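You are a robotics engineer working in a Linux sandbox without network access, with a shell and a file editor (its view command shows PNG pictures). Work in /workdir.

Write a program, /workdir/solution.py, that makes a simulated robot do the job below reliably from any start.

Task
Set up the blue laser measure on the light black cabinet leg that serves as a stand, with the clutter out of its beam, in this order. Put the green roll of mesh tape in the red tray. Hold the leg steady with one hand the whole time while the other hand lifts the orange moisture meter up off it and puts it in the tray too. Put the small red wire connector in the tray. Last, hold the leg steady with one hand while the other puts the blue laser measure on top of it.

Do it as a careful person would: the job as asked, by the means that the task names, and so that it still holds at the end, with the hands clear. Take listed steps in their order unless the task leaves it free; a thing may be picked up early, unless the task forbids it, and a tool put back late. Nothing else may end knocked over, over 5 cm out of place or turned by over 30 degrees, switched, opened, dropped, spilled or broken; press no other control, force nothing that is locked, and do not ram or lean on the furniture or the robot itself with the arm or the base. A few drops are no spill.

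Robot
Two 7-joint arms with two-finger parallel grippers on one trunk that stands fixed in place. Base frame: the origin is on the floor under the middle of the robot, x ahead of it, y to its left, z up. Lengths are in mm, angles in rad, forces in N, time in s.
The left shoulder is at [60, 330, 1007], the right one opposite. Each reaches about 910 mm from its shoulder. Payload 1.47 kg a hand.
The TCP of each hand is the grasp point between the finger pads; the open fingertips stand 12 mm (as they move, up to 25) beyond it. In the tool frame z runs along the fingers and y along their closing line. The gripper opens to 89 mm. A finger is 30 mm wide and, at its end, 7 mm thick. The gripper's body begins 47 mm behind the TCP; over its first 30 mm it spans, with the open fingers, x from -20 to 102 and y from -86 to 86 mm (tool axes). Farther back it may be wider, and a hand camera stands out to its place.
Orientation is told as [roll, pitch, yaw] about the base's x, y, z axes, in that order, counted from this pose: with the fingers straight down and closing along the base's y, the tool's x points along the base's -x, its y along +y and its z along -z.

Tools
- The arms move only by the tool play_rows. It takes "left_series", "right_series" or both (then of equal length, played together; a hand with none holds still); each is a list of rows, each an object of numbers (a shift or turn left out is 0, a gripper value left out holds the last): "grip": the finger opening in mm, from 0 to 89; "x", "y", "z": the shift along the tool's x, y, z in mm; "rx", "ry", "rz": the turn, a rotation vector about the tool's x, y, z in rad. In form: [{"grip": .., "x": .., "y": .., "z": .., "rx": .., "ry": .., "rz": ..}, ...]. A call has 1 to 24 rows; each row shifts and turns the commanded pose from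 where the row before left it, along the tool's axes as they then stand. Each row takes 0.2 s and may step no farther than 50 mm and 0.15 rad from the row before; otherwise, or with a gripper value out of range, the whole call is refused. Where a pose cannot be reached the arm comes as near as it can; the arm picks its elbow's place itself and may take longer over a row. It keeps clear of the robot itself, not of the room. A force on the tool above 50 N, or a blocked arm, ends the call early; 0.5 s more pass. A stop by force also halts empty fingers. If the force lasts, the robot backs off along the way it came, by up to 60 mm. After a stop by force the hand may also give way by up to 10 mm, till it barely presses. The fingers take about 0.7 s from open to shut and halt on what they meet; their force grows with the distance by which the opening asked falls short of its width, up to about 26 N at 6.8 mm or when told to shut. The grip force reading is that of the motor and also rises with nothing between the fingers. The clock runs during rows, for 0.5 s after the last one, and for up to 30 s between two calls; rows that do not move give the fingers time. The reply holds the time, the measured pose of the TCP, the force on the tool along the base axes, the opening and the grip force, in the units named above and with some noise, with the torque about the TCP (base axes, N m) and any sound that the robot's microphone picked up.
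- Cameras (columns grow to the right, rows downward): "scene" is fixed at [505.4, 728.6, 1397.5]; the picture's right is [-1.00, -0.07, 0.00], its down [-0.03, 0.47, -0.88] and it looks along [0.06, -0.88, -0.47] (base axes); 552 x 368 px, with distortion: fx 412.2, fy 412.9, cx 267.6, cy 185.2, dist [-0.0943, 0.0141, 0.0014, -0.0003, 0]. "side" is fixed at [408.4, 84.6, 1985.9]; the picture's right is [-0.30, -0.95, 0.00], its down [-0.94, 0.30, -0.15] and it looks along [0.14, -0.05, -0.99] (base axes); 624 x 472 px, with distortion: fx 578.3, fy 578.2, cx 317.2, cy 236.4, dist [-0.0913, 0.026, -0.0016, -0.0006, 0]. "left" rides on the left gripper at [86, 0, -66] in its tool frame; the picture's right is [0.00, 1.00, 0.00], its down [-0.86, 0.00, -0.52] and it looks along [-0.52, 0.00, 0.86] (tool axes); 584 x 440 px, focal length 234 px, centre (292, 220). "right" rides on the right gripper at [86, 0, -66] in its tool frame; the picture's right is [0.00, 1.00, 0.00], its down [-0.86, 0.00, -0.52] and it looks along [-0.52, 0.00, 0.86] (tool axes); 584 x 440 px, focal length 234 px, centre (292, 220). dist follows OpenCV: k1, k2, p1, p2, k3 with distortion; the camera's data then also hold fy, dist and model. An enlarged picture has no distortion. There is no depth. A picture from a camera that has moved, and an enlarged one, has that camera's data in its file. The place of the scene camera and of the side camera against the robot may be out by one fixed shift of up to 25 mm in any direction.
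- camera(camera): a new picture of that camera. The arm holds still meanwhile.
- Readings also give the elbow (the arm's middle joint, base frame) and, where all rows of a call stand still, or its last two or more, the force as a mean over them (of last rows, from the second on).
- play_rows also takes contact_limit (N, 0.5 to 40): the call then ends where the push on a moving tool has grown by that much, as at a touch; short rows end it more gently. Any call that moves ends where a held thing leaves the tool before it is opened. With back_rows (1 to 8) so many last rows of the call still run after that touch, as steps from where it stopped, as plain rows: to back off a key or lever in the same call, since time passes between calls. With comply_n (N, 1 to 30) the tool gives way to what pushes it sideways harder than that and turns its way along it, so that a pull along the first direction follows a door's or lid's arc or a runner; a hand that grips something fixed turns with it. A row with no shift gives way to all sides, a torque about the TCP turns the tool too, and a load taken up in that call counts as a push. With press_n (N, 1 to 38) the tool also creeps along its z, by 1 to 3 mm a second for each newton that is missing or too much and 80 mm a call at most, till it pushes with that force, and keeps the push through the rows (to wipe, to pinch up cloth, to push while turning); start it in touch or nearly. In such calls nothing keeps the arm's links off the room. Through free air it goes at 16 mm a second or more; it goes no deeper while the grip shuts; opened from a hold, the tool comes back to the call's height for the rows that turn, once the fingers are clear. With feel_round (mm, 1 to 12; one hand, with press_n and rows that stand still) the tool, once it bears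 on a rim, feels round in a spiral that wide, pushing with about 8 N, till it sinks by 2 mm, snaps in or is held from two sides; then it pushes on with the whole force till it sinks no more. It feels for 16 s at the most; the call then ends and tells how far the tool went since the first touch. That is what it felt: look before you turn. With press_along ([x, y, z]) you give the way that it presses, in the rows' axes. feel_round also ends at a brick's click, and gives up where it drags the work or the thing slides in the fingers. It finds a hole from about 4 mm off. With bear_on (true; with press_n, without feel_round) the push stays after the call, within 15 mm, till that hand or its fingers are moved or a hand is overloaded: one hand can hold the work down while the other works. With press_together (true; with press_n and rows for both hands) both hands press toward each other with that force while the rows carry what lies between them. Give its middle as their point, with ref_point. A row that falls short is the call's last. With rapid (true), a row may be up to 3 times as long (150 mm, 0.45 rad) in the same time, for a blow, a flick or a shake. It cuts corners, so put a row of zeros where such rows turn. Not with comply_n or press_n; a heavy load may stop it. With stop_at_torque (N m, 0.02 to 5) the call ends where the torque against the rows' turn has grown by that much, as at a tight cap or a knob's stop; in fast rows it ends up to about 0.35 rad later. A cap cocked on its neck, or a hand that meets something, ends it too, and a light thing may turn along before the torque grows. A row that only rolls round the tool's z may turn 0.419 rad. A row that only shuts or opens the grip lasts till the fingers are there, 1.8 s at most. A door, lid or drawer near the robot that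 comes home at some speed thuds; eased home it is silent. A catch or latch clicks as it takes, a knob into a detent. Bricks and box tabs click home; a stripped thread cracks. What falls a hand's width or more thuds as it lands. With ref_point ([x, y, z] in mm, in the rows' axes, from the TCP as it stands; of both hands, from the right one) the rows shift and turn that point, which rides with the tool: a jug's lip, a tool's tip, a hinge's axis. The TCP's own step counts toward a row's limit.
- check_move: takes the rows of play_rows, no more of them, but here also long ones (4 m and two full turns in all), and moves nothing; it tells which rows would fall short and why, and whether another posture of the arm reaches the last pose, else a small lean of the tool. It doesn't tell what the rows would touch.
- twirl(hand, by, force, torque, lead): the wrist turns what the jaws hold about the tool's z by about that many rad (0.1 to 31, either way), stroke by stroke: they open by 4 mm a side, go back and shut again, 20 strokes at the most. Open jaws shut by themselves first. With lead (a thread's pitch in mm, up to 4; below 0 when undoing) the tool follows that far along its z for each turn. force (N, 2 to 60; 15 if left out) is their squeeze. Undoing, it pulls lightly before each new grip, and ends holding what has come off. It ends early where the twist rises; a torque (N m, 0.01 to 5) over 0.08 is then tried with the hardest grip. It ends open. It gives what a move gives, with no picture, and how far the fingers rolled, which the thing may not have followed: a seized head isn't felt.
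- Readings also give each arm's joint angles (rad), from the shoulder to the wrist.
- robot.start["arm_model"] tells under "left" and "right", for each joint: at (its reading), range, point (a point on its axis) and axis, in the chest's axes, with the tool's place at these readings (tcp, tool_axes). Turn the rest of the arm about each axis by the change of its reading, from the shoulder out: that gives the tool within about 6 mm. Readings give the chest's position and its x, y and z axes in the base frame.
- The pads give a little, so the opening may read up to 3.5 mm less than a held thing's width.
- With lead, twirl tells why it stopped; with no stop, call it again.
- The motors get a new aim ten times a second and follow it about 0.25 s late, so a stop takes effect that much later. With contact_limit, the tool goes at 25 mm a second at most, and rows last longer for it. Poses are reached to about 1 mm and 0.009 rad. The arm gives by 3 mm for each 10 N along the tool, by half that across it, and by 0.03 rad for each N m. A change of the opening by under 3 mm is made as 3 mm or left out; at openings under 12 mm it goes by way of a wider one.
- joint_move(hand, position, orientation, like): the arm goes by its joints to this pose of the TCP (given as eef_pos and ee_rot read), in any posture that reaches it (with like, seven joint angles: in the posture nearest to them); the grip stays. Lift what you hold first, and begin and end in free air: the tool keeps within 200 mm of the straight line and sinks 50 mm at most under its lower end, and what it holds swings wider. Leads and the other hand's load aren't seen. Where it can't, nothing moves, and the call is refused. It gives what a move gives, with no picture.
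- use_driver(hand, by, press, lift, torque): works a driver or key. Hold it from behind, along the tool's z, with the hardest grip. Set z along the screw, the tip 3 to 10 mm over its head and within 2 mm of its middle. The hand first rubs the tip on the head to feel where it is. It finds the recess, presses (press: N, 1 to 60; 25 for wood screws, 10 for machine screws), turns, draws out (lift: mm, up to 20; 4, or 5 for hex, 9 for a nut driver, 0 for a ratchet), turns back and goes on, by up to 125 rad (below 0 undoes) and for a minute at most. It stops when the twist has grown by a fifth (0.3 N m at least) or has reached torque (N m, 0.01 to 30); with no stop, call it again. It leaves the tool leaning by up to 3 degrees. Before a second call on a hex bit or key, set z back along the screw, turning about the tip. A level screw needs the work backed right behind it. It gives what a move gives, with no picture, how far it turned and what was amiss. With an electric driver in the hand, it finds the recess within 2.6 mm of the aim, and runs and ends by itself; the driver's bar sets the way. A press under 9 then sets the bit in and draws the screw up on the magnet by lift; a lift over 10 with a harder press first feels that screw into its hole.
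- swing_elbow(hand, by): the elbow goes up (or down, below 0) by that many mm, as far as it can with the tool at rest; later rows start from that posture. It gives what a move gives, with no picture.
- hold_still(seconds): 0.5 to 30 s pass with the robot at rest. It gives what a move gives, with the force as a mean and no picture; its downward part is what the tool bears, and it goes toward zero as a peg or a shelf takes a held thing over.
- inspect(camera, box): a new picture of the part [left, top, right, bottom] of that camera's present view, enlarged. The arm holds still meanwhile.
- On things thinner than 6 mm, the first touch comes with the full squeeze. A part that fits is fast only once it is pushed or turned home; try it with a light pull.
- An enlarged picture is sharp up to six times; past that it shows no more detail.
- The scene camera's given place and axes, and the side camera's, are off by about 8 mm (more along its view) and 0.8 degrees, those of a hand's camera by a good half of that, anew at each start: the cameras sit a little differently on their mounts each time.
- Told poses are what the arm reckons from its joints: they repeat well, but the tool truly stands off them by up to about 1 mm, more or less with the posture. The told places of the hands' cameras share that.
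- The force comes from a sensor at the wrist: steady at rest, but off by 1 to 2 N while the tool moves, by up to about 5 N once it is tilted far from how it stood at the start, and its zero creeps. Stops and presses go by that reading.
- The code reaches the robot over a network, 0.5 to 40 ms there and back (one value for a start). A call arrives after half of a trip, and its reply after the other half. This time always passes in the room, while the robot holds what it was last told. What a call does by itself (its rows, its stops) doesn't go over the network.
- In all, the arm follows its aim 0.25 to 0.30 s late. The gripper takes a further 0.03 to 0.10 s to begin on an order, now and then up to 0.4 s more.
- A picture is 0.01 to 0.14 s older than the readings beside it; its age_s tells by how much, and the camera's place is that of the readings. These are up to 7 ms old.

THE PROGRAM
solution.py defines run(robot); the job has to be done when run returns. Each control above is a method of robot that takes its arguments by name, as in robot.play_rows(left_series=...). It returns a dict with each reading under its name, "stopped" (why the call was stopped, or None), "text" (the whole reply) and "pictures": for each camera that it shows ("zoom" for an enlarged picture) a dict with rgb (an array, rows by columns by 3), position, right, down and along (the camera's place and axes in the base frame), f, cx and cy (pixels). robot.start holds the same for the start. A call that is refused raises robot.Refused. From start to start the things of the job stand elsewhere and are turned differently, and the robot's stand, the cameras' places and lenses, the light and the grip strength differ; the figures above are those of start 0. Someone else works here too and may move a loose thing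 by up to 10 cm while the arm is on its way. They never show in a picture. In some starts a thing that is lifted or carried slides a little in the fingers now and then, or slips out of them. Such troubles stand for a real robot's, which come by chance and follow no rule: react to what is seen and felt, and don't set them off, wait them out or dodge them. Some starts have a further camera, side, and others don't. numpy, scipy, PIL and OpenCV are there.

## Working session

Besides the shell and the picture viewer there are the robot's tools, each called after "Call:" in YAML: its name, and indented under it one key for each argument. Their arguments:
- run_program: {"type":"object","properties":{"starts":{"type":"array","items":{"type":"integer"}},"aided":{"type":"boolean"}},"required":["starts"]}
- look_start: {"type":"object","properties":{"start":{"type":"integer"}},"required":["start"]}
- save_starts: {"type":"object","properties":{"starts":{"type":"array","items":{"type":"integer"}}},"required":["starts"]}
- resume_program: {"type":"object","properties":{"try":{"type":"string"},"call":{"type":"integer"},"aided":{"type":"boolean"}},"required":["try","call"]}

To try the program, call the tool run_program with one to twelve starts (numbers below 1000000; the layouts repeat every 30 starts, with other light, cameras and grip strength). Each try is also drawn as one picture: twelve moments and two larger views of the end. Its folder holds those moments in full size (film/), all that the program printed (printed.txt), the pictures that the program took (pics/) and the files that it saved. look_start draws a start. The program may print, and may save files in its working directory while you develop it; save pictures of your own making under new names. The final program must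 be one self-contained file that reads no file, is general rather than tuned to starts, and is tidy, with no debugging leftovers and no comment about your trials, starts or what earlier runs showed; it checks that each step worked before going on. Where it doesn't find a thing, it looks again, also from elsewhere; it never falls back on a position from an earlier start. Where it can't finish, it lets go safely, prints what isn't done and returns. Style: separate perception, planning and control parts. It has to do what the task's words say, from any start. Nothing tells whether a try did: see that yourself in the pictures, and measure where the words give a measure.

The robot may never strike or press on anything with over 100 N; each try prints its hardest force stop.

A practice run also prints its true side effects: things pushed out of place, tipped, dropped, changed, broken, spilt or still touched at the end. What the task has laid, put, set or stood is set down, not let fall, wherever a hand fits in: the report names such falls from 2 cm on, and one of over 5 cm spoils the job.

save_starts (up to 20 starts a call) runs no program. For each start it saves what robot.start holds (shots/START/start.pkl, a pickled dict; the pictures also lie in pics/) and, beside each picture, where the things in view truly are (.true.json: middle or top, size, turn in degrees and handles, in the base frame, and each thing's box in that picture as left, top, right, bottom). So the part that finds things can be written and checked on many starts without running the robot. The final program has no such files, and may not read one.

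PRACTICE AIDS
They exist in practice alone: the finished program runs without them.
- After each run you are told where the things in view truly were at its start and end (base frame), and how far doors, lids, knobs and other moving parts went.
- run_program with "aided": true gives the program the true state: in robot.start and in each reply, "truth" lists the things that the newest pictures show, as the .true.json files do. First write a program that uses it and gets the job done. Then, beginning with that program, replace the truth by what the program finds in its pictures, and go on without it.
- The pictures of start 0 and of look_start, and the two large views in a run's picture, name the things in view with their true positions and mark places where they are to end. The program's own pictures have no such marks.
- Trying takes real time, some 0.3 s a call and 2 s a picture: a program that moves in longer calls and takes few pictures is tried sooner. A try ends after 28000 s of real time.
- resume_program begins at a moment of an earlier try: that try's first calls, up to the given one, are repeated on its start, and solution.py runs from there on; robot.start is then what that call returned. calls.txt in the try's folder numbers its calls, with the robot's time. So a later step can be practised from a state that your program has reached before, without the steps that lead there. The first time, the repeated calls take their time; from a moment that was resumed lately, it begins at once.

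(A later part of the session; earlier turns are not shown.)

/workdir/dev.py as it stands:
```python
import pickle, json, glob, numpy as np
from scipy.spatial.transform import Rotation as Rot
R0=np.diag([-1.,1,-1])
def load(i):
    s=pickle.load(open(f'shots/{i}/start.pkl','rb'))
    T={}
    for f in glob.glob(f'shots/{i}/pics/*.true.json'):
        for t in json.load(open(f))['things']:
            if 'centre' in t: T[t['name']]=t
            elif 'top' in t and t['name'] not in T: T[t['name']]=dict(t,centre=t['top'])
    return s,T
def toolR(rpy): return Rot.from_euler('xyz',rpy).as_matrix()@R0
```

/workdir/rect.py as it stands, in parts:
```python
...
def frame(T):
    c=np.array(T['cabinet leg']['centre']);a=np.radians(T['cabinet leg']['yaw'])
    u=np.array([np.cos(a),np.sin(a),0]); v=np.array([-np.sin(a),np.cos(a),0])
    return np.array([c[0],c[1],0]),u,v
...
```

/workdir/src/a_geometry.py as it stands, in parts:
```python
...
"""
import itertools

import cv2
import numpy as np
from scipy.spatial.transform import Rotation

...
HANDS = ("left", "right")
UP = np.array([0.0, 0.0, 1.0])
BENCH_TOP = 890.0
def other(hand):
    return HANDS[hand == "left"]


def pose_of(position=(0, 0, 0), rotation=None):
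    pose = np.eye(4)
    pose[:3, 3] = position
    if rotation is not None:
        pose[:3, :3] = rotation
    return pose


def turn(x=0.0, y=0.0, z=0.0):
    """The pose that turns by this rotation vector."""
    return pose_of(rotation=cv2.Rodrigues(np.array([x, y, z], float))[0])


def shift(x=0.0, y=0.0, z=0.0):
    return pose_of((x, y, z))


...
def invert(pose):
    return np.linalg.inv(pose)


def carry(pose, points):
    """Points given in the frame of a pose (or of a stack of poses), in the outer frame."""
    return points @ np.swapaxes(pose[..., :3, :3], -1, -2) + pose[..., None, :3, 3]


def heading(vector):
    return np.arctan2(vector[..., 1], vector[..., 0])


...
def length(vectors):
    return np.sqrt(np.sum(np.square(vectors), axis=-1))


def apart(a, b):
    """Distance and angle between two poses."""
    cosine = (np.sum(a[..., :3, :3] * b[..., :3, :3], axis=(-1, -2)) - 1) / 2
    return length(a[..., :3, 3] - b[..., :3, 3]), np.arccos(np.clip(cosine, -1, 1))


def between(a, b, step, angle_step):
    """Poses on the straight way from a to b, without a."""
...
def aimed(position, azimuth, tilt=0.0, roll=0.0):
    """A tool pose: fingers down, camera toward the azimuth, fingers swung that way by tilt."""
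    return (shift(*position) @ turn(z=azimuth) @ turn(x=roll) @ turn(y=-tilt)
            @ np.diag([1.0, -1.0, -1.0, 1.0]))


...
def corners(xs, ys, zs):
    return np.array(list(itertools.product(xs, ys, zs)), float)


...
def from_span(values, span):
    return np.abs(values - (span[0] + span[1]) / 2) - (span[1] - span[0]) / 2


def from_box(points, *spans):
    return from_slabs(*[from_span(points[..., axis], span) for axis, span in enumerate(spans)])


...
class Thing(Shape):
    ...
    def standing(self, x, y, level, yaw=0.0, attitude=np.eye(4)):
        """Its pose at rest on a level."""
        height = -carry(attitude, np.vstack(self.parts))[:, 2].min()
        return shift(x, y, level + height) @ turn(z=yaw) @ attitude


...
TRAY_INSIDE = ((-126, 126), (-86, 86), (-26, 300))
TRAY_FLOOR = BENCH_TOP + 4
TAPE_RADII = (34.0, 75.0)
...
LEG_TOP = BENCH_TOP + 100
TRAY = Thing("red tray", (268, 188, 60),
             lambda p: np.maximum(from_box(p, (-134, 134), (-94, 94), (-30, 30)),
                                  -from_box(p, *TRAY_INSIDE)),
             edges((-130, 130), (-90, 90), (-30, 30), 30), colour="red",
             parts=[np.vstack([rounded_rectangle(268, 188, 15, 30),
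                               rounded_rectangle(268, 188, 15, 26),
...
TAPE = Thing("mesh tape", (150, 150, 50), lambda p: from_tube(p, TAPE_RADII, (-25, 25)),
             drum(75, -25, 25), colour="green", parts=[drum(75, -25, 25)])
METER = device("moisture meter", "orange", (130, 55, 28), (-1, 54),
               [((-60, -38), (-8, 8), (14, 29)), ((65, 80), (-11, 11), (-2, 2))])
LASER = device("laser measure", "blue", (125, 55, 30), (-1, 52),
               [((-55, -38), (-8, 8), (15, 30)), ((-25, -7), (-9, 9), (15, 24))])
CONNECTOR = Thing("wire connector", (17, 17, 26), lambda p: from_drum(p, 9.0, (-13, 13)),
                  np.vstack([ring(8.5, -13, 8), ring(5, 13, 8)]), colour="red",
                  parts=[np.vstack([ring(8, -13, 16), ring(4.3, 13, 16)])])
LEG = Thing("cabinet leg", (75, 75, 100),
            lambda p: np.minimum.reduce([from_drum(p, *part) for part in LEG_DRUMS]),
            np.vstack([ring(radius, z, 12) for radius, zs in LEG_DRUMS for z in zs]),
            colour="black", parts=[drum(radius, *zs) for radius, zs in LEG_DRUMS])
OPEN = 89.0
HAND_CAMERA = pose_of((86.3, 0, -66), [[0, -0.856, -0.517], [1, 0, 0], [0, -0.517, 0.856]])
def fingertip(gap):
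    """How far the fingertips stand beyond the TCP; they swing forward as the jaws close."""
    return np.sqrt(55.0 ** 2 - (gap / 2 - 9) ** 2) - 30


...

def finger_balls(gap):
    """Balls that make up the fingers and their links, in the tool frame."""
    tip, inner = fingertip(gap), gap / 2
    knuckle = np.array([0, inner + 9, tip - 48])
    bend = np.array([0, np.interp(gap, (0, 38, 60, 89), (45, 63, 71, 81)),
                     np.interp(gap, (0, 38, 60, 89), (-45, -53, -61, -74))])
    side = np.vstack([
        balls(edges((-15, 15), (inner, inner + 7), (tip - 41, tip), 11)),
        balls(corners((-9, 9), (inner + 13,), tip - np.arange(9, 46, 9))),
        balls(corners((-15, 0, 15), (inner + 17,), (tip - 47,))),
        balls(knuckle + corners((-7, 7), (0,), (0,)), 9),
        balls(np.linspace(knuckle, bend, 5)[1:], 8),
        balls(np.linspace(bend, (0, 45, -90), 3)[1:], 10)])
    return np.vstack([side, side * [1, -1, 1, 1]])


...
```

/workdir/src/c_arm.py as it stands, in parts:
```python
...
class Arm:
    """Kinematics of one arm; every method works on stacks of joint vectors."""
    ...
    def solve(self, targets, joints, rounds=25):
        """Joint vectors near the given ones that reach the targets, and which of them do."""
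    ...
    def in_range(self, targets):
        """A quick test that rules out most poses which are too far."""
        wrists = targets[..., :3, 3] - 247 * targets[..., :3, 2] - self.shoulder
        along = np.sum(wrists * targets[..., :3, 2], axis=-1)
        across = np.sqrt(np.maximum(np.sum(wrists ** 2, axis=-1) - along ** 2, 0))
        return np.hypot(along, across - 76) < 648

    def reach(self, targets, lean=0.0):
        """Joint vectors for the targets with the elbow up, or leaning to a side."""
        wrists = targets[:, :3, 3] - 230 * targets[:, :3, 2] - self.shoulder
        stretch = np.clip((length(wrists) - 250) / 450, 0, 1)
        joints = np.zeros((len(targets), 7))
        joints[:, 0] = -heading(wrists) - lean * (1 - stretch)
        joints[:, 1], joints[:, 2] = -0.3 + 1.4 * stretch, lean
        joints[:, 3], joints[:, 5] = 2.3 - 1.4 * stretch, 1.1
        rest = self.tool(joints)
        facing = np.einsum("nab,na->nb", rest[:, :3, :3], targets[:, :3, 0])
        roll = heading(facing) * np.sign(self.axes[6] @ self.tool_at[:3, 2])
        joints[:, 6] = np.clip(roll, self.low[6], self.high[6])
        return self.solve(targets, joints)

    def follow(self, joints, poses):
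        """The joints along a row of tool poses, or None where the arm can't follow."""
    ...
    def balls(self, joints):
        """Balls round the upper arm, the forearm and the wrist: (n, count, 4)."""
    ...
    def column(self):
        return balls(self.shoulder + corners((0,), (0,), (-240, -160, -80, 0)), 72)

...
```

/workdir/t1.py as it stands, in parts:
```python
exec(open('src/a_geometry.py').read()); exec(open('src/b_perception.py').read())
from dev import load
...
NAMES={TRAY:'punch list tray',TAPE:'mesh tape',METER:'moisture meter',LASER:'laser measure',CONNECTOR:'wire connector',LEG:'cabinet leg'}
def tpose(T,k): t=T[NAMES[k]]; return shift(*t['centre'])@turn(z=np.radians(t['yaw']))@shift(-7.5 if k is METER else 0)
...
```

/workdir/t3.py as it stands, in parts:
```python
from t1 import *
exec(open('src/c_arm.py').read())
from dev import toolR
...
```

```bash
cd /workdir; python - <<'EOF'
s=open('src/c_arm.py').read()
s=s.replace("joints[:, 0] = -heading(wrists) - lean * (1 - stretch)","joints[:, 0] = heading(wrists) * np.sign(self.axes[0, 2]) - lean * (1 - stretch)")
open('src/c_arm.py','w').write(s)
s=open('src/a_geometry.py').read()
s=s.replace('''def finger_balls(gap):
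    """Balls that make up the fingers and their links, in the tool frame."""
    tip, inner = fingertip(gap), gap / 2
    knuckle = np.array([0, inner + 9, tip - 48])
    bend = np.array([0, np.interp(gap, (0, 38, 60, 89), (45, 63, 71, 81)),
                     np.interp(gap, (0, 38, 60, 89), (-45, -53, -61, -74))])
''','''def linkage(gap):
    """The knuckle of one finger and the bend of its link, in the tool frame."""
    return (np.array([0, gap / 2 + 9, fingertip(gap) - 48]),
            np.array([0, np.interp(gap, (0, 38, 60, 89), (45, 63, 71, 81)),
                      np.interp(gap, (0, 38, 60, 89), (-45, -53, -61, -74))]))


@functools.lru_cache(maxsize=None)
def hand_balls(gap):
    """Balls that make up the hand in detail, in the tool frame."""
    tip, inner = fingertip(gap), gap / 2
    knuckle, bend = linkage(gap)
''')
s=s[:s.index("    return np.vstack([side, side * [1, -1, 1, 1]])")]+'''    palm = np.vstack([
        balls(corners((-21, 4, 30), np.linspace(-50, 50, 7), (-48,)), 2),
        balls(corners((4,), (-28, 0, 28), (-73,)), 27),
        balls(corners((0,), (-17, 17), (-110,)), 38),
        balls(corners((-57, -33), (-17, 0, 17), (-122, -83)), 2),
        balls([(x, y, z) for x, z in ((76, -79), (98, -67), (110, -89), (88, -101))
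               for y in (-16, 0, 16)], 4),
        balls([(93, 0, -84), (68, 0, -104), (45, 0, -119)], 17),
        balls(corners((0,), (0,), (-150, -185, -220, -253)), 46)])
    return np.vstack([side, side * [1, -1, 1, 1], palm])


@functools.lru_cache(maxsize=None)
def hand_bulk(gap):
    """A few large balls that enclose the hand, in the tool frame."""
    knuckle, bend = linkage(gap)
    side = np.vstack([balls(corners((0,), (gap / 2 + 5,), fingertip(gap) - np.array([11, 30])), 19),
                      balls(np.linspace(knuckle, bend, 3), (19, 14, 14)),
                      balls([(4, 24, -78)], 40)])
    return np.vstack([side, side * [1, -1, 1, 1],
                      balls([(-45, 0, -102), (93, 0, -84), (58, 0, -110)], (28, 26, 22)),
                      balls(corners((0,), (0,), (-115, -160, -205, -253)), 48)])


def placed(poses, shape):
    """Balls given in the frame of each pose of a stack, in the base frame: (n, count, 4)."""
    middles = carry(poses, shape[:, :3])
    return np.concatenate([middles, np.broadcast_to(shape[:, 3:], middles.shape[:-1] + (1,))], -1)
'''
s=s.replace("import itertools\n","import functools\nimport itertools\nfrom types import SimpleNamespace\n")
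open('src/a_geometry.py','w').write(s)
EOF
cat > src/d_plan.py <<'EOF'


AMPLE = 25.0

# Fixed parts of the workplace, as boxes in the frame of the bench's free front corner.
FIXTURES = {
    "bench": ((-2500, 0), (0, 620), (-900, 0)),
    "side counter": ((-2500, -690), (-700, 0), (-900, 0)),
    "robot's stand": ((-2500, 2500), (-2500, 2500), (-900, -130)),
    "wall": ((-2500, 2500), (615, 900), (-900, 1500)),
    "wall rail": ((-2500, 2500), (584, 620), (52, 180)),
    "tools by the wall": ((30, 2500), (545, 620), (-900, 1500)),
    "wall cabinet": ((-2500, -190), (225, 620), (530, 1500)),
    "dust sheet": ((-2500, 25), (190, 240), (455, 1500)),
    "dust sheet's low end": ((-400, 25), (190, 240), (415, 1500)),
}


class Room:
    """What is known to stand where, and how far a hand or an arm keeps from it."""

    def __init__(self, arms):
        self.arms = arms
        self.bench = None
        self.poses = {}
        self.bodies = {}

    def imagined(self, poses=None, bodies=None):
        """A copy in which things stand elsewhere (or, with None, nowhere)."""
        room = Room(self.arms)
        room.bench = self.bench
        room.poses = {thing: pose for thing, pose in {**self.poses, **(poses or {})}.items()
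                      if pose is not None}
        room.bodies = {**self.bodies, **(bodies or {})}
        return room

    def over_bench(self, points, margin=0.0):
        local = carry(invert(self.bench), np.atleast_2d(points))
        return np.maximum(from_span(local[..., 0], FIXTURES["bench"][0]),
                          from_span(local[..., 1], FIXTURES["bench"][1])) < -margin

    def from_fixtures(self, groups, names=FIXTURES):
        """For each group of balls, its distance from the fixed parts of the workplace."""
        local = carry(invert(self.bench), groups[..., :3])
        radii = groups[..., 3]
        low = (local - radii[..., None]).min(axis=1) - AMPLE
        high = (local + radii[..., None]).max(axis=1) + AMPLE
        least = np.full(len(groups), AMPLE)
        for name in names:
            box = np.array(FIXTURES[name])
            near = np.all((low < box[:, 1]) & (high > box[:, 0]), axis=1)
            if near.any():
                distances = (from_box(local[near], *box) - radii[near]).min(axis=1)
                least[near] = np.minimum(least[near], distances)
        return least

    def from_things(self, groups, without=()):
        """For each group of balls, its distance from the things."""
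        least = np.full(groups.shape[:2], AMPLE)
        for thing, pose in self.poses.items():
            if thing not in without:
                near = length(groups[..., :3] - pose[:3, 3]) - groups[..., 3] < thing.radius + AMPLE
                close = groups[near]
                distances = thing.distance(carry(invert(pose), close[:, :3])) - close[:, 3]
                least[near] = np.minimum(least[near], distances)
        return least.min(axis=1)

    def from_all(self, groups, without=()):
        return np.minimum(self.from_fixtures(groups), self.from_things(groups, without))

    def hand_clearance(self, tools, gap):
        return self.from_all(placed(tools, hand_balls(round(gap))))

    def body(self, hand, joints, gap):
        """Balls that enclose an arm with its hand, for a stack of joint vectors."""
        arm = self.arms[hand]
        return np.concatenate([arm.balls(joints), placed(arm.tool(joints), hand_bulk(round(gap)))], 1)

    def arm_clearance(self, hand, joints, gap):
        """How far the arm keeps from the room, and arm and hand from the rest of the robot."""
        body = self.body(hand, joints, gap)
        own = np.concatenate([np.broadcast_to(self.arms[hand].column(), (len(body), 4, 4)),
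                              body[:, :3]], axis=1)
        rest = np.vstack([self.arms[other(hand)].column(), self.bodies.get(other(hand), own[0, :0])])
        return np.minimum.reduce([self.from_all(body[:, :10]) - 4,
                                  from_balls(body[:, 8:], own) - 10,
                                  from_balls(body, rest[None]) - BETWEEN_ARMS])

    def clearance(self, hand, joints, gap):
        return np.minimum(self.hand_clearance(self.arms[hand].tool(joints), gap),
                          self.arm_clearance(hand, joints, gap))


BETWEEN_ARMS = 8.0


def from_balls(groups, others):
    spans = length(groups[:, :, None, :3] - others[:, None, :, :3])
    return (spans - groups[:, :, None, 3] - others[:, None, :, 3]).min(axis=(1, 2))


def tight(clearance, wanted):
    """A cost that is 0 with the wanted clearance and 1 with none."""
    return np.maximum(0, 1 - clearance / wanted) ** 2


def postures(room, hand, tools, gap, leans=(0.0,)):
    """For each tool pose the best joint vector and its cost, which is inf if there is none."""
    arm = room.arms[hand]
    best, costs = np.zeros((len(tools), 7)), np.full(len(tools), np.inf)
    near = np.flatnonzero(arm.in_range(tools)) if len(tools) else []
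    for lean in leans if len(near) else ():
        joints, reached = arm.reach(tools[near], lean)
        if reached.any():
            index, joints = near[reached], joints[reached]
            clearance = room.arm_clearance(hand, joints, gap)
            cost = arm.strain(joints) + tight(clearance, 20) + 0.1 * abs(lean)
            better = (clearance > 1) & (cost < costs[index])
            best[index[better]], costs[index[better]] = joints[better], cost[better]
    return best, costs


def sweep(room, hand, joints, waypoints, gap, load=None):
    """Follow straight ways through the waypoints in thought; None if the arm can't.

    load is a held thing and its pose in the tool frame. The result has the joint path, the
    least clearance of arm and hand, and the load's clearance at each step.
    """
    arm = room.arms[hand]
    poses = [arm.tool(joints[None])[0]]
    for waypoint in waypoints:
        poses += between(poses[-1], waypoint, 30, 0.15)
    path = arm.follow(joints, poses)
    if path is None:
        return None
    fine = np.array([poses[0]] + [step for a, b in zip(poses, poses[1:])
                                  for step in between(a, b, 8, 0.06)])
    clearance = min(room.hand_clearance(fine, gap).min(), room.arm_clearance(hand, path, gap).min())
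    result = SimpleNamespace(path=path, clearance=clearance, tools=fine, waypoints=waypoints)
    if load is not None:
        result.load = room.from_all(placed(fine @ load[1], balls(load[0].skin)))
    return result


def joint_line(start, end):
    return np.linspace(start, end, int(np.abs(end - start).max() / 0.035) + 2)


def plan_travel(room, hand, start, end, gap):
    """Joint vectors that lead an empty hand from start to end through free air, or None."""
    arm = room.arms[hand]
    ends = np.array([start, end])
    tools = arm.tool(ends)
    slack = np.minimum(room.clearance(hand, ends, gap) - 1.5, 12)

    def free(a, b):
        line = joint_line(a, b)
        places = arm.tool(line)[:, :3, 3]
        needed = np.minimum(12, (slack + 0.08 * length(places[:, None] - tools[:, :3, 3])).min(1))
        straight = np.linspace(places[0], places[-1], len(line))
        return (length(places - straight).max() < 170
                and places[:, 2].min() > min(places[0, 2], places[-1, 2]) - 35
                and np.all(room.clearance(hand, line, gap) > needed))

    if free(start, end):
        return [end]
    stops = [home_joints(arm, hand, turned) for turned in (0.0, 0.5, 1.0)]
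    for joints, tool in zip(ends, tools):
        inward = (arm.shoulder - tool[:3, 3]) * [1, 1, 0]
        inward /= length(inward)
        backs = [shift(*(way * inward + rise * UP)) @ tool
                 for way in (0, 80, 180) for rise in (-80, 0, 50, 110)]
        backs += [tool @ shift(z=-way) for way in (60, 130)]
        solved, reached = arm.solve(np.array(backs), np.tile(joints, (len(backs), 1)))
        stops += list(solved[reached])
    stops += [(a + b) / 2 for a, b in itertools.combinations(stops[::3], 2)]
    stops = np.array(stops)
    stops = np.vstack([ends, stops[room.clearance(hand, stops, gap) > 12]])
    spans = length(stops[:, None] - stops) + 0.5
    checked = set()
    for _ in range(400):
        total, before = dijkstra(np.where(np.isfinite(spans), spans, 0), indices=1,
                                 return_predecessors=True)
        if not np.isfinite(total[0]):
            break
        route = [0]
        while route[-1] != 1:
            route.append(before[route[-1]])
        for a, b in zip(route, route[1:]):
            if (a, b) not in checked and not free(stops[a], stops[b]):
                spans[a, b] = spans[b, a] = np.inf
                break
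            checked.add((a, b))
        else:
            return list(stops[route[1:]])
    return None


def home_joints(arm, hand, turned=0.0):
    """The arm drawn in and turned to its own side; turned = 1 brings it round to the front."""
    azimuth = (0.9 if hand == "left" else -0.9) * (1 - turned)
    place = carry(shift(*arm.shoulder) @ turn(z=azimuth), np.array([[290.0, 0, 55]]))[0]
    return arm.reach(aimed(place, azimuth)[None])[0][0]


def plan_views(room, hand, point, gap):
    """Joint vectors from which the hand's camera has a point in clear view, best first."""
    radial = heading(point - room.arms[hand].shoulder)
    sight = carry(HAND_CAMERA, np.array([[0, -0.12, 1.0]]))[0] - HAND_CAMERA[:3, 3]
    tools, costs, azimuths = [], [], []
    for side, tilt, distance in itertools.product(
            np.radians([0, -30, 30, -60, 60, -90, 90]), np.radians([20, 35, 50, 65]), (250, 300, 380)):
        tools.append(aimed(point, radial + side, tilt)
                     @ shift(*-(HAND_CAMERA[:3, 3] + distance * sight)))
        costs.append(0.1 * abs(side) + (tilt - 0.5) ** 2 + distance / 300)
        azimuths.append(radial + side)
    tools = np.array(tools)
    joints, strain = postures(room, hand, tools, gap)
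    costs = np.where(room.hand_clearance(tools, gap) > 15, costs + strain, np.inf)
    return [SimpleNamespace(joints=joints[k], azimuth=azimuths[k], cost=costs[k])
            for k in np.argsort(costs) if np.isfinite(costs[k])]


def pad_points(gap):
    return corners(np.linspace(-13.5, 13.5, 10), (0,), fingertip(gap) - 2 - np.arange(1.5, 39, 3))


def pinch(point, azimuth, tilt, depth, width):
    """The tool pose whose pads reach this deep below a point of a top face, centred on it.

    Also gives how far the sunk part of the pads spreads to either side.
    """
    pad = carry(aimed((0, 0, 0), 0, tilt), pad_points(width))
    level = pad[:, 2].min() - 1.5 + depth
    sunk = pad[pad[:, 2] < level, 0]
    middle, spread = (sunk.max() + sunk.min()) / 2, np.ptp(sunk) / 2 + 1.5
    return shift(*point) @ turn(z=azimuth) @ aimed((-middle, 0, -level), 0, tilt), spread


def device_grasps(thing, pose):
    """Pinches across a device, from above or slanting along it."""
    flat = abs(pose[2, 2]) > 0.7
    width, height = thing.size[1:] if flat else thing.size[:0:-1]
    for end, tilt, back, depth in itertools.product(
            (0, np.pi), np.radians([0, 12, 24, 34, 43, 52, 60]), (-22, 0, 14, 28, 40, 50), (17, 24)):
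        azimuth = heading(pose[:, 0]) + end
        point = carry(shift(*pose[:3, 3]) @ turn(z=azimuth), np.array([[-back, 0, height / 2]]))[0]
        tool, _ = pinch(point, azimuth, tilt, depth + (6 if tilt > 0.5 else 0) * (depth < 20), width)
        pad = carry(invert(pose) @ tool, pad_points(width))
        touching = np.all(np.abs(pad) < thing.size / 2 - 3, axis=1)
        if touching.sum() >= 20:
            lever = abs(pad[touching, 0].mean())
            yield tool, width, 0.3 * tilt ** 2 + (lever / 55) ** 2 + 18 / touching.sum()


def tape_grasps(thing, pose):
    """Pinches of the roll's wall, with one finger in the hole."""
    inner, outer = TAPE_RADII
    for azimuth, side, tilt, depth in itertools.product(
            np.radians(np.arange(0, 360, 15)), (-1, 1), np.radians([0, 12, 24, 40, 52]), (22, 30, 38)):
        _, spread = pinch((0, 0, 0), 0, tilt, depth, 45)
        if spread < 25:
            wall = np.sqrt(inner ** 2 - spread ** 2)
            offset = np.array([[0, side * (outer + wall) / 2, thing.size[2] / 2]])
            point = carry(shift(*pose[:3, 3]) @ turn(z=azimuth), offset)[0]
            tool, _ = pinch(point, azimuth, tilt, depth, outer - wall)
            yield tool, outer - wall, 2.5 * tilt ** 2 + 15 / depth


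def connector_grasps(thing, pose):
    """Pinches across the connector, upright or lying."""
    lying = abs(pose[2, 2]) < 0.7
    azimuths = (heading(pose[:, 2]) + np.radians([-20, 0, 20, 160, 180, 200]) if lying
                else np.radians(np.arange(0, 360, 20)))
    top = thing.size[0 if lying else 2] / 2
    for azimuth, tilt, spare in itertools.product(azimuths, np.radians([0, 15, 30, 42]), (5.5, 9)):
        depth = 2 * top - spare
        tool, _ = pinch(pose[:3, 3] + top * UP, azimuth, tilt, depth, 15)
        yield tool, 15.0, tilt ** 2 + 8 / depth + lying * abs(tool[:3, 1] @ pose[:3, 2])


GRASPS = {TAPE: tape_grasps, METER: device_grasps, LASER: device_grasps, CONNECTOR: connector_grasps}


def plan_grasps(room, hand, thing):
    """Grasps of a thing where it lies that this hand can take, cheapest first."""
    tools, widths, costs = map(np.array, zip(*GRASPS[thing](thing, room.poses[thing])))
    near = room.arms[hand].in_range(tools)
    tools, widths, costs = tools[near], np.round(widths[near]), costs[near]
    openings, fits = np.zeros(len(tools)), np.full(len(tools), np.inf)
    around = room.imagined({thing: None})
    for width in np.unique(widths):
        index = np.flatnonzero(widths == width)
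        shut = around.hand_clearance(tools[index], width)
        for spare in (28, 20, 12):
            clearance = room.hand_clearance(tools[index], width + spare)
            fit = np.where((clearance > 2) & (shut > 1.5), tight(clearance, 7) + 4 / spare, np.inf)
            better = fit < fits[index]
            openings[index[better]], fits[index[better]] = width + spare, fit[better]
    index = np.flatnonzero(np.isfinite(fits))
    joints, strain = postures(room, hand, tools[index], OPEN, leans=(0.0, -0.7, 0.7))
    grasps = [SimpleNamespace(hand=hand, tool=tools[k], width=widths[k], opening=openings[k],
                              joints=joints[n], cost=costs[k] + fits[k] + strain[n],
                              held=invert(tools[k]) @ room.poses[thing])
              for n, k in enumerate(index) if np.isfinite(strain[n])]
    return sorted(grasps, key=lambda grasp: grasp.cost)


def plan_way_out(room, hand, joints, gap, distance):
    """The roomiest way of an empty hand back out of where it is; reversed, it is the way in."""
    tool = room.arms[hand].tool(joints[None])[0]
    back = -tool[:3, 2]
    level = back * [1, 1, 0] if abs(back[2]) < 0.99 else -tool[:3, 0] * [1, 1, 0]
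    level /= length(level)
    ways = [[distance * back], [30 * UP, 30 * UP + (distance - 30) * back],
            [0.5 * distance * back, 0.5 * distance * (back + level)],
            [45 * UP, 45 * UP + (distance - 45) * level],
            [distance * (0.95 * level + 0.3 * UP)], [distance * level], [0.6 * distance * back]]
    best = None
    for rank, way in enumerate(ways):
        result = sweep(room, hand, joints, [shift(*step) @ tool for step in way], gap)
        if result is not None and result.clearance > 0.5:
            end = room.clearance(hand, result.path[-1:], gap)[0]
            result.cost = 0.05 * rank + 0.5 * tight(result.clearance, 6) + tight(end, 15)
            if best is None or result.cost < best.cost:
                best = result
            if best.cost < 0.05 * (rank + 3):
                break
    return best


def tray_targets(room, thing, attitude):
    """Poses for a thing on the tray's free floor, and their costs."""
    tray = room.poses[TRAY]
    yaws = (0,) if thing.round else np.radians([0, 82, 90, 98, 180, 262, 270, 278, 45, 135, 225, 315])
    xs, ys = ((-47, -43, 43, 47), (-6, 0, 6)) if thing is TAPE else (
        np.arange(-105, 106, 3 if thing is METER else 7), np.arange(-63, 64, 7))
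    poses = np.array([tray @ shift(x, y) @ turn(z=yaw) for x in xs for y in ys for yaw in yaws])
    poses[:, 2, 3] = thing.standing(0, 0, TRAY_FLOOR, 0, attitude)[2, 3]
    poses = poses @ attitude
    skins = placed(shift(z=12) @ poses, balls(thing.skin))
    clearance = room.from_things(skins, without=(thing,))
    inside = from_box(carry(invert(tray), skins[..., :3]), *TRAY_INSIDE).max(axis=1) < 0
    costs = tight(clearance, 10)
    if thing is TAPE:
        costs += (47 - np.abs(carry(invert(tray), poses[:, :3, 3])[:, 0])) / 6
    elif TAPE in room.poses:
        costs += length((poses - room.poses[TAPE])[:, :2, 3]) < TAPE_RADII[0]
    index = np.flatnonzero(inside & (clearance > 2.5))
    index = index[np.argsort(costs[index], kind="stable")][:160]
    poses, costs = poses[index], costs[index]
    if thing.round:
        poses, costs = poses[::max(1, len(poses) // 20)], costs[::max(1, len(poses) // 20)]
        return spun(poses, costs, 20)
    return poses, costs


def spun(poses, costs, degrees):
    """Each pose turned all round about its own upright."""
    turned = [pose_of(pose[:3, 3], (turn(z=yaw) @ pose)[:3, :3])
              for pose in poses for yaw in np.radians(np.arange(0, 360, degrees))]
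    return np.array(turned).reshape(-1, 4, 4), np.repeat(costs, 360 // degrees)


def leg_targets(room, thing, attitude):
    x, y, _ = room.poses[LEG][:3, 3]
    return spun([thing.standing(x, y, LEG_TOP)], [0.0], 10)


def plan_releases(room, hand, held, width, targets, now):
    """Tool poses that put a held thing on one of the targets, cheapest first."""
    poses, costs = targets
    if not len(poses):
        return []
    tools = poses @ invert(held)
    index = np.flatnonzero(room.arms[hand].in_range(tools))
    releases = []
    for short, penalty in ((0, 0.0), (5, 0.8), (10, 1.6)):
        if not len(index) or len(releases) > 8:
            break
        lifted = shift(z=short) @ tools[index]
        shut = room.hand_clearance(lifted, width)
        kept = np.flatnonzero(shut > 1.5)
        if not len(kept):
            continue
        narrow = np.minimum(shut[kept], room.hand_clearance(lifted[kept], width + 8))
        kept, narrow = kept[narrow > 1.5], narrow[narrow > 1.5]
        cost = (costs[index[kept]] + penalty + 1.5 * tight(narrow, 8)
                + 0.1 * apart(lifted[kept], now)[1])
        order = np.argsort(cost)[:150]
        joints, strain = postures(room, hand, lifted[kept[order]], width)
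        releases += [SimpleNamespace(tool=lifted[kept[k]], target=poses[index[kept[k]]], short=short,
                                     cost=cost[k] + strain[n])
                     for n, k in enumerate(order) if np.isfinite(strain[n])]
        index = np.delete(index, kept)
    return sorted(releases, key=lambda release: release.cost)


def plan_lift(room, hand, joints, thing, held, width):
    """The way of a grasped thing up off its place, first sideways if something hangs over it."""
    arm = room.arms[hand]
    tool = arm.tool(joints[None])[0]
    inward = (arm.shoulder - tool[:3, 3]) * [1, 1, 0]
    inward /= length(inward)
    front = -room.bench[:3, 1]
    ways = [[12 * UP], [12 * UP + 12 * inward], [2 * UP + 2 * inward, 10 * UP + 30 * inward]]
    ways += [[1.5 * UP, 1.5 * UP + way * front, 12 * UP + (way + 4) * front] for way in (14, 28, 42)]
    for way in ways:
        result = sweep(room, hand, joints, [shift(*step) @ tool for step in way], width, (thing, held))
        if result is not None and result.clearance > 0 and result.load.min() > min(result.load[0], 0) - 2:
            above = placed(shift(z=25) @ result.tools[-1:] @ held, balls(thing.skin))
            if result.load[-1] > 5 and room.from_fixtures(above)[0] > 8:
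                return result
    return None


def plan_carry(room, hand, joints, thing, held, width, release):
    """A low way of a held thing to a point over its target, and from there down."""
    arm = room.arms[hand]
    tool = arm.tool(joints[None])[0]
    foot = carry(tool @ held, thing.skin)[:, 2].min()
    goal_foot = carry(release.tool @ held, thing.skin)[:, 2].min()
    skin = balls(thing.skin)
    drops = np.arange(14, 110, 4.0)
    clear = room.from_all(placed(np.array([shift(z=z) for z in drops]) @ release.tool @ held, skin))
    lowest = goal_foot + drops[np.argmax(clear > 12)]
    middle = (tool[:3, 3] + release.tool[:3, 3]) / 2
    inward = (arm.shoulder - middle) * [1, 1, 0]
    inward /= length(inward)
    best = None
    for level, drawn, aside in itertools.product(BENCH_TOP + np.array([20, 72, 84, 112, 145]),
                                                 (0, 40), (0, 90, -90)):
        level = max(level, lowest)
        rise = max(level - foot, 0)
        start = shift(*(rise * UP + drawn * inward)) @ tool
        over = shift(z=level - goal_foot) @ release.tool
        halfway = shift(*(aside * inward)) @ between(start, over, apart(start, over)[0] / 1.9 + 1e-6, 9)[0]
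        waypoints = [start, halfway, over]
        quick = np.array([step for a, b in zip([tool] + waypoints, waypoints)
                          for step in between(a, b, 15, 0.15)])
        load = room.from_all(placed(quick @ held, skin))
        first = room.from_all(placed((tool @ held)[None], skin))[0]
        if (load.min() < min(8, first - 1.5) or not arm.in_range(quick).all()
                or not room.over_bench((halfway @ held)[:3, 3], 20)[0]):
            continue
        result = sweep(room, hand, joints, waypoints + [release.tool], width, (thing, held))
        if result is None:
            continue
        result.cost = (tight(result.clearance, 8) + 0.3 * tight(load.min(), 12) + abs(aside) / 400
                       + drawn / 400 + (level - BENCH_TOP) / 400 + 0.3 * arm.strain(result.path).max())
        if result.clearance > 0.5 and (best is None or result.cost < best.cost):
            best = result
            if result.clearance > 4 or aside or drawn:
                break
    return best


def plan_delivery(room, hand, joints, thing, held, width, targets, tries=6):
    """How to bring a held thing onto a target and get the hand out again; None if there's no way."""
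    room = room.imagined({thing: None})
    now = room.arms[hand].tool(joints[None])[0]
    tried = []
    for release in plan_releases(room, hand, held, width, targets, now):
        if any(apart(release.tool, tool)[0] < 25 and apart(release.tool, tool)[1] < 0.3 for tool in tried):
            continue
        if len(tried) == tries:
            break
        tried.append(release.tool)
        release.carry = plan_carry(room, hand, joints, thing, held, width, release)
        if release.carry is None:
            continue
        after = room.imagined({thing: release.target})
        for spare in (22, 14, 8):
            release.opening = width + spare
            release.way_out = plan_way_out(after, hand, release.carry.path[-1], release.opening, 70)
            if release.way_out is not None and (spare == 8 or release.way_out.clearance > 2.5):
                release.cost += release.carry.cost + release.way_out.cost
                return release
    return None


def plan_moves(room, hand, thing, targets, count=3):
    """Whole plans for one hand to pick a thing up and deliver it, cheapest first."""
    bare = room.imagined({thing: None})
    options = []
    for grasp in plan_grasps(room, hand, thing)[:70]:
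        if len(options) >= 8 and grasp.cost > sorted(cost for cost, _ in options)[7]:
            break
        releases = plan_releases(bare, hand, grasp.held, grasp.width, targets, grasp.tool)
        if releases:
            options.append((grasp.cost + releases[0].cost, grasp))
    plans = []
    for _, grasp in sorted(options, key=lambda option: option[0])[:16]:
        grasp.way_in = plan_way_out(room, hand, grasp.joints, grasp.opening, 90)
        lift = grasp.way_in and plan_lift(bare, hand, grasp.joints, thing, grasp.held, grasp.width)
        delivery = lift and plan_delivery(room, hand, lift.path[-1], thing, grasp.held, grasp.width,
                                          targets, tries=3)
        if delivery:
            plans.append(SimpleNamespace(hand=hand, grasp=grasp, lift=lift, delivery=delivery,
                                         cost=grasp.cost + grasp.way_in.cost + delivery.cost))
            if len(plans) == count:
                break
    return sorted(plans, key=lambda plan: plan.cost)


LEG_WIDTH = 37.0


def plan_hold(room, hand, avoid):
    """A grasp of the leg's column from the side that keeps clear of the given balls."""
    x, y, _ = room.poses[LEG][:3, 3]
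    tools, costs = [], []
    for azimuth, slope, height, ahead in itertools.product(
            np.radians(np.arange(0, 360, 10)), np.radians([12, 17, 23, 30, 38]), (36, 42, 48), (0, 12)):
        tools.append(aimed((x, y, BENCH_TOP + height), azimuth, np.pi / 2 - slope) @ shift(z=-ahead))
        costs.append(ahead / 60 + (height - 36) / 40)
    tools, costs = np.array(tools), np.array(costs)
    near = room.arms[hand].in_range(tools)
    near[near] = from_balls(placed(tools[near], hand_bulk(LEG_WIDTH)), avoid[None]) > BETWEEN_ARMS
    tools, costs = tools[near], costs[near]
    if not len(tools):
        return None
    clearance = np.minimum(room.hand_clearance(tools, 78), room.hand_clearance(tools, LEG_WIDTH + 16))
    tools, costs = tools[clearance > 3], (costs + tight(clearance, 8))[clearance > 3]
    joints, strain = postures(room, hand, tools, LEG_WIDTH, leans=(0.0, -0.6, 0.6, -1.2, 1.2))
    index = np.flatnonzero(np.isfinite(strain))
    if not len(index):
        return None
    spare = from_balls(room.body(hand, joints[index], LEG_WIDTH), avoid[None]) - BETWEEN_ARMS
    total = np.where(spare > 2, costs[index] + strain[index] + 2 * tight(spare, 45), np.inf)
    for n in np.argsort(total)[:12]:
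        k = index[n]
        way_in = np.isfinite(total[n]) and plan_way_out(room, hand, joints[k], 78, 90)
        if way_in and way_in.clearance > 2:
            return SimpleNamespace(hand=hand, tool=tools[k], joints=joints[k], opening=78, way_in=way_in,
                                   width=LEG_WIDTH, spare=spare[n], cost=total[n] + way_in.cost)
    return None


def swept_balls(room, plan, thing):
    """The room that a planned move takes up."""
    grasp, delivery = plan.grasp, plan.delivery
    carried = np.vstack([plan.lift.path, delivery.carry.path])
    parts = [room.body(plan.hand, grasp.way_in.path, grasp.opening),
             room.body(plan.hand, carried, grasp.width),
             room.body(plan.hand, delivery.way_out.path, delivery.opening),
             placed(room.arms[plan.hand].tool(carried) @ grasp.held, balls(thing.skin[::6], 4))]
    every = np.vstack([part.reshape(-1, 4) for part in parts])
    return every[np.unique(np.round(every / 14), axis=0, return_index=True)[1]]
EOF
sed -i 's/^from scipy.spatial.transform import Rotation/from scipy.sparse.csgraph import dijkstra\nfrom scipy.spatial.transform import Rotation/' src/a_geometry.py
cat > t4.py <<'EOF'
from t1 import *
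exec(open('src/c_arm.py').read()); exec(open('src/d_plan.py').read())
import sys
BEN=pickle.load(open('bench.pkl','rb'))
def mkroom(i):
    s,T=load(i); chest=pose_of(s['chest position'],np.array(s['chest axes']).T)
    room=Room({h:Arm(s['arm_model'][h],chest) for h in HANDS})
    room.poses={k:tpose(T,k) for k in NAMES}; room.poses[TRAY][2,3]=920
    r=invert(room.poses[LEG])@BEN[i]; room.bench=room.poses[LEG]@shift(370,r[1,3],-50)
    for h in HANDS: room.bodies[h]=room.body(h,home_joints(room.arms[h],h)[None],89)[0]
    return s,room
def desc(p):
    if not p: return '-'
    g=p.grasp;d=p.delivery
    return '%s %.1f(g%.1f t%.0f x%.0f o%d|d%.1f sh%d cl%.0f)'%(p.hand[0],p.cost,g.cost,np.degrees(np.arccos(-g.tool[2,2])),length(g.held[:3,3]),g.opening-g.width,d.cost,d.short,d.carry.clearance)
I=np.eye(4)
if __name__=='__main__':
  for i in (map(int,sys.argv[1:]) if sys.argv[1:] else range(30)):
    s,room=mkroom(i); t0=time.time(); line=f'{i:2d}'
    tr=[plan_travel(room,h,np.array(s[h+'_joint angles']),home_joints(room.arms[h],h),89) for h in HANDS]
    line+=' home '+''.join('-' if t is None else str(len(t)) for t in tr)
    P=[p for h in HANDS for p in plan_moves(room,h,TAPE,tray_targets(room,TAPE,I),1)]; p=min(P,key=lambda p:p.cost,default=None)
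    line+=' TAPE '+desc(p)+' %.0fs'%(time.time()-t0); t0=time.time()
    for sgn in (-1,1):
        r2=room.imagined({TAPE:room.poses[TRAY]@shift(47*sgn,0,-1)}); best=None
        for h in HANDS:
            for p in plan_moves(r2,h,METER,tray_targets(r2,METER,I),2):
                H=plan_hold(r2.imagined(bodies={h:np.zeros((0,4))}),other(h),swept_balls(r2,p,METER))
                if H and (best is None or p.cost+H.cost<best[0]): best=(p.cost+H.cost,p,H)
        line+=' M%+d '%sgn+(desc(best[1])+' H%.1f sp%.0f'%(best[2].cost,best[2].spare) if best else '-')
    print(line,'%.0fs'%(time.time()-t0),flush=True)
EOF
export OMP_NUM_THREADS=1 OPENBLAS_NUM_THREADS=1; (python t4.py $(seq 0 14) > v/o1.txt 2>&1 & python t4.py $(seq 15 29) > v/o2.txt 2>&1; wait); cat v/o1.txt v/o2.txt
```

```text
 0 home 11 TAPE r 1.3(g0.6 t12 x53 o28|d0.7 sh0 cl5) 14s M-1 r 4.3(g1.4 t34 x55 o28|d2.7 sh5 cl4) H2.0 sp12 M+1 r 4.4(g1.1 t34 x46 o28|d3.0 sh5 cl4) H2.0 sp8 16s
 1 home 12 TAPE r 1.5(g0.5 t0 x53 o28|d1.0 sh0 cl5) 7s M-1 r 2.8(g0.9 t12 x36 o28|d1.7 sh0 cl3) H2.5 sp6 M+1 r 2.8(g0.9 t12 x36 o28|d1.7 sh0 cl3) H2.5 sp6 18s
 2 home 11 TAPE r 1.9(g0.5 t0 x53 o28|d1.3 sh0 cl3) 4s M-1 r 3.4(g1.0 t12 x36 o28|d1.7 sh0 cl3) H2.5 sp6 M+1 r 3.4(g1.0 t12 x36 o28|d1.7 sh0 cl3) H2.5 sp6 17s
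 3 home 11 TAPE r 2.0(g0.6 t0 x53 o28|d1.4 sh0 cl2) 11s M-1 r 3.4(g0.9 t24 x28 o28|d2.2 sh0 cl2) H2.9 sp2 M+1 r 3.0(g1.4 t24 x49 o28|d1.4 sh0 cl4) H2.0 sp9 18s
 4 home 12 TAPE - 18s M-1 r 4.5(g1.1 t34 x45 o28|d3.2 sh5 cl3) H2.2 sp2 M+1 r 5.0(g0.7 t34 x23 o28|d4.1 sh10 cl4) H2.9 sp3 18s
 5 home 11 TAPE r 2.1(g0.6 t0 x53 o28|d1.5 sh0 cl1) 6s M-1 - M+1 - 15s
 6 home 12 TAPE r 1.7(g0.5 t0 x53 o28|d1.1 sh0 cl3) 7s M-1 r 2.9(g0.9 t12 x36 o28|d1.7 sh0 cl3) H2.5 sp6 M+1 r 2.9(g0.9 t12 x36 o28|d1.7 sh0 cl3) H2.5 sp6 18s
 7 home 11 TAPE r 1.4(g0.7 t12 x53 o28|d0.8 sh0 cl10) 16s M-1 - M+1 - 17s
 8 home 12 TAPE r 2.1(g0.5 t0 x53 o28|d1.6 sh0 cl2) 4s M-1 r 3.6(g0.9 t24 x28 o28|d2.6 sh0 cl2) H2.8 sp3 M+1 r 3.5(g0.9 t24 x28 o28|d2.5 sh0 cl2) H2.8 sp3 17s
 9 home 11 TAPE r 2.0(g0.5 t0 x53 o28|d1.5 sh0 cl1) 4s M-1 r 3.2(g0.9 t12 x36 o28|d1.9 sh0 cl2) H2.5 sp6 M+1 r 3.2(g0.9 t12 x36 o28|d1.9 sh0 cl2) H2.5 sp6 19s
10 home 12 TAPE r 1.5(g0.5 t0 x53 o28|d0.9 sh0 cl5) 5s M-1 r 3.0(g1.4 t24 x49 o28|d1.4 sh0 cl4) H1.9 sp10 M+1 r 3.0(g1.4 t24 x49 o28|d1.4 sh0 cl4) H1.9 sp10 16s
11 home 11 TAPE r 1.5(g0.6 t12 x53 o28|d0.8 sh0 cl10) 21s M-1 r 4.7(g1.2 t34 x46 o28|d3.3 sh5 cl4) H2.6 sp12 M+1 r 4.6(g1.2 t34 x46 o28|d3.2 sh5 cl4) H2.6 sp12 28s
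12 home 12 TAPE r 1.4(g0.5 t0 x53 o28|d0.8 sh0 cl7) 6s M-1 - M+1 - 16s
13 home 11 TAPE r 1.8(g0.7 t12 x53 o28|d0.9 sh0 cl4) 10s M-1 r 3.0(g1.4 t24 x49 o28|d1.4 sh0 cl4) H2.3 sp10 M+1 r 3.3(g0.9 t12 x36 o28|d1.9 sh0 cl2) H2.4 sp6 21s
14 home 11 TAPE r 2.0(g0.6 t0 x53 o28|d1.4 sh0 cl4) 8s M-1 r 3.4(g0.9 t12 x36 o28|d2.1 sh0 cl2) H2.4 sp7 M+1 r 3.6(g1.2 t12 x46 o28|d2.0 sh0 cl2) H2.2 sp7 15s
15 home 11 TAPE r 2.1(g0.5 t0 x53 o28|d1.6 sh0 cl1) 9s M-1 r 3.0(g1.4 t24 x49 o28|d1.4 sh0 cl4) H2.1 sp9 M+1 r 3.0(g1.4 t24 x49 o28|d1.4 sh0 cl4) H2.1 sp7 19s
16 home 12 TAPE l 2.2(g0.6 t0 x53 o28|d1.3 sh0 cl2) 6s M-1 - M+1 - 15s
17 home 11 TAPE r 2.4(g0.7 t12 x53 o28|d1.5 sh0 cl2) 17s M-1 r 2.8(g0.9 t12 x36 o28|d1.9 sh0 cl2) H2.3 sp7 M+1 r 2.7(g0.9 t12 x36 o28|d1.7 sh0 cl3) H2.3 sp7 17s
18 home 11 TAPE l 1.6(g0.6 t12 x53 o28|d0.7 sh0 cl6) 23s M-1 - M+1 - 8s
19 home 12 TAPE r 1.4(g0.7 t12 x53 o28|d0.7 sh0 cl6) 14s M-1 r 3.0(g1.4 t24 x49 o28|d1.4 sh0 cl4) H2.2 sp9 M+1 r 2.9(g0.9 t12 x36 o28|d1.7 sh0 cl3) H2.5 sp6 16s
20 home 11 TAPE r 1.8(g0.7 t12 x53 o28|d0.9 sh0 cl5) 22s M-1 r 2.7(g0.9 t12 x36 o28|d1.7 sh0 cl3) H2.5 sp6 M+1 r 3.1(g0.9 t12 x36 o28|d2.1 sh0 cl1) H2.5 sp6 16s
21 home 12 TAPE r 2.1(g0.5 t0 x53 o28|d1.4 sh0 cl2) 4s M-1 r 2.6(g0.9 t12 x36 o28|d1.7 sh0 cl3) H2.4 sp7 M+1 r 2.6(g0.9 t12 x36 o28|d1.7 sh0 cl3) H2.4 sp7 17s
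22 home 12 TAPE r 1.9(g0.6 t0 x53 o28|d1.4 sh0 cl2) 3s M-1 r 4.5(g1.1 t34 x46 o28|d3.1 sh5 cl4) H2.7 sp5 M+1 r 4.4(g1.1 t34 x46 o28|d3.0 sh5 cl4) H2.7 sp3 17s
23 home 12 TAPE r 2.8(g0.5 t0 x53 o28|d2.0 sh0 cl1) 5s M-1 r 4.4(g1.4 t34 x55 o28|d2.8 sh5 cl4) H1.7 sp13 M+1 r 4.4(g1.4 t34 x55 o28|d2.8 sh5 cl4) H1.7 sp13 16s
24 home 11 TAPE r 2.1(g0.7 t12 x53 o28|d1.3 sh0 cl3) 21s M-1 r 4.6(g0.7 t34 x23 o28|d3.6 sh10 cl4) H2.9 sp3 M+1 r 4.3(g1.2 t34 x46 o28|d2.9 sh5 cl4) H2.4 sp8 18s
25 home 11 TAPE - 0s M-1 - M+1 - 4s
26 home 12 TAPE r 2.1(g0.5 t0 x53 o28|d1.3 sh0 cl3) 5s M-1 r 4.4(g1.2 t34 x46 o28|d3.0 sh5 cl4) H2.8 sp3 M+1 r 4.4(g1.4 t34 x55 o28|d2.7 sh5 cl4) H2.1 sp5 15s
27 home 11 TAPE r 2.1(g0.6 t0 x53 o28|d1.5 sh0 cl3) 8s M-1 r 4.6(g1.2 t34 x46 o28|d3.2 sh5 cl4) H2.4 sp8 M+1 r 4.6(g1.4 t34 x55 o28|d2.9 sh5 cl4) H2.0 sp15 24s
28 home 11 TAPE r 1.4(g0.6 t12 x53 o28|d0.8 sh0 cl10) 16s M-1 r 4.3(g1.5 t34 x55 o28|d2.7 sh5 cl4) H3.2 sp2 M+1 r 4.3(g1.5 t34 x55 o28|d2.7 sh5 cl4) H3.2 sp2 14s
29 home 12 TAPE r 2.2(g0.5 t0 x53 o28|d1.6 sh0 cl2) 6s M-1 r 3.3(g1.2 t12 x46 o28|d1.7 sh0 cl3) H2.0 sp9 M+1 r 3.6(g1.2 t12 x46 o28|d2.0 sh0 cl3) H2.0 sp9 16s
```

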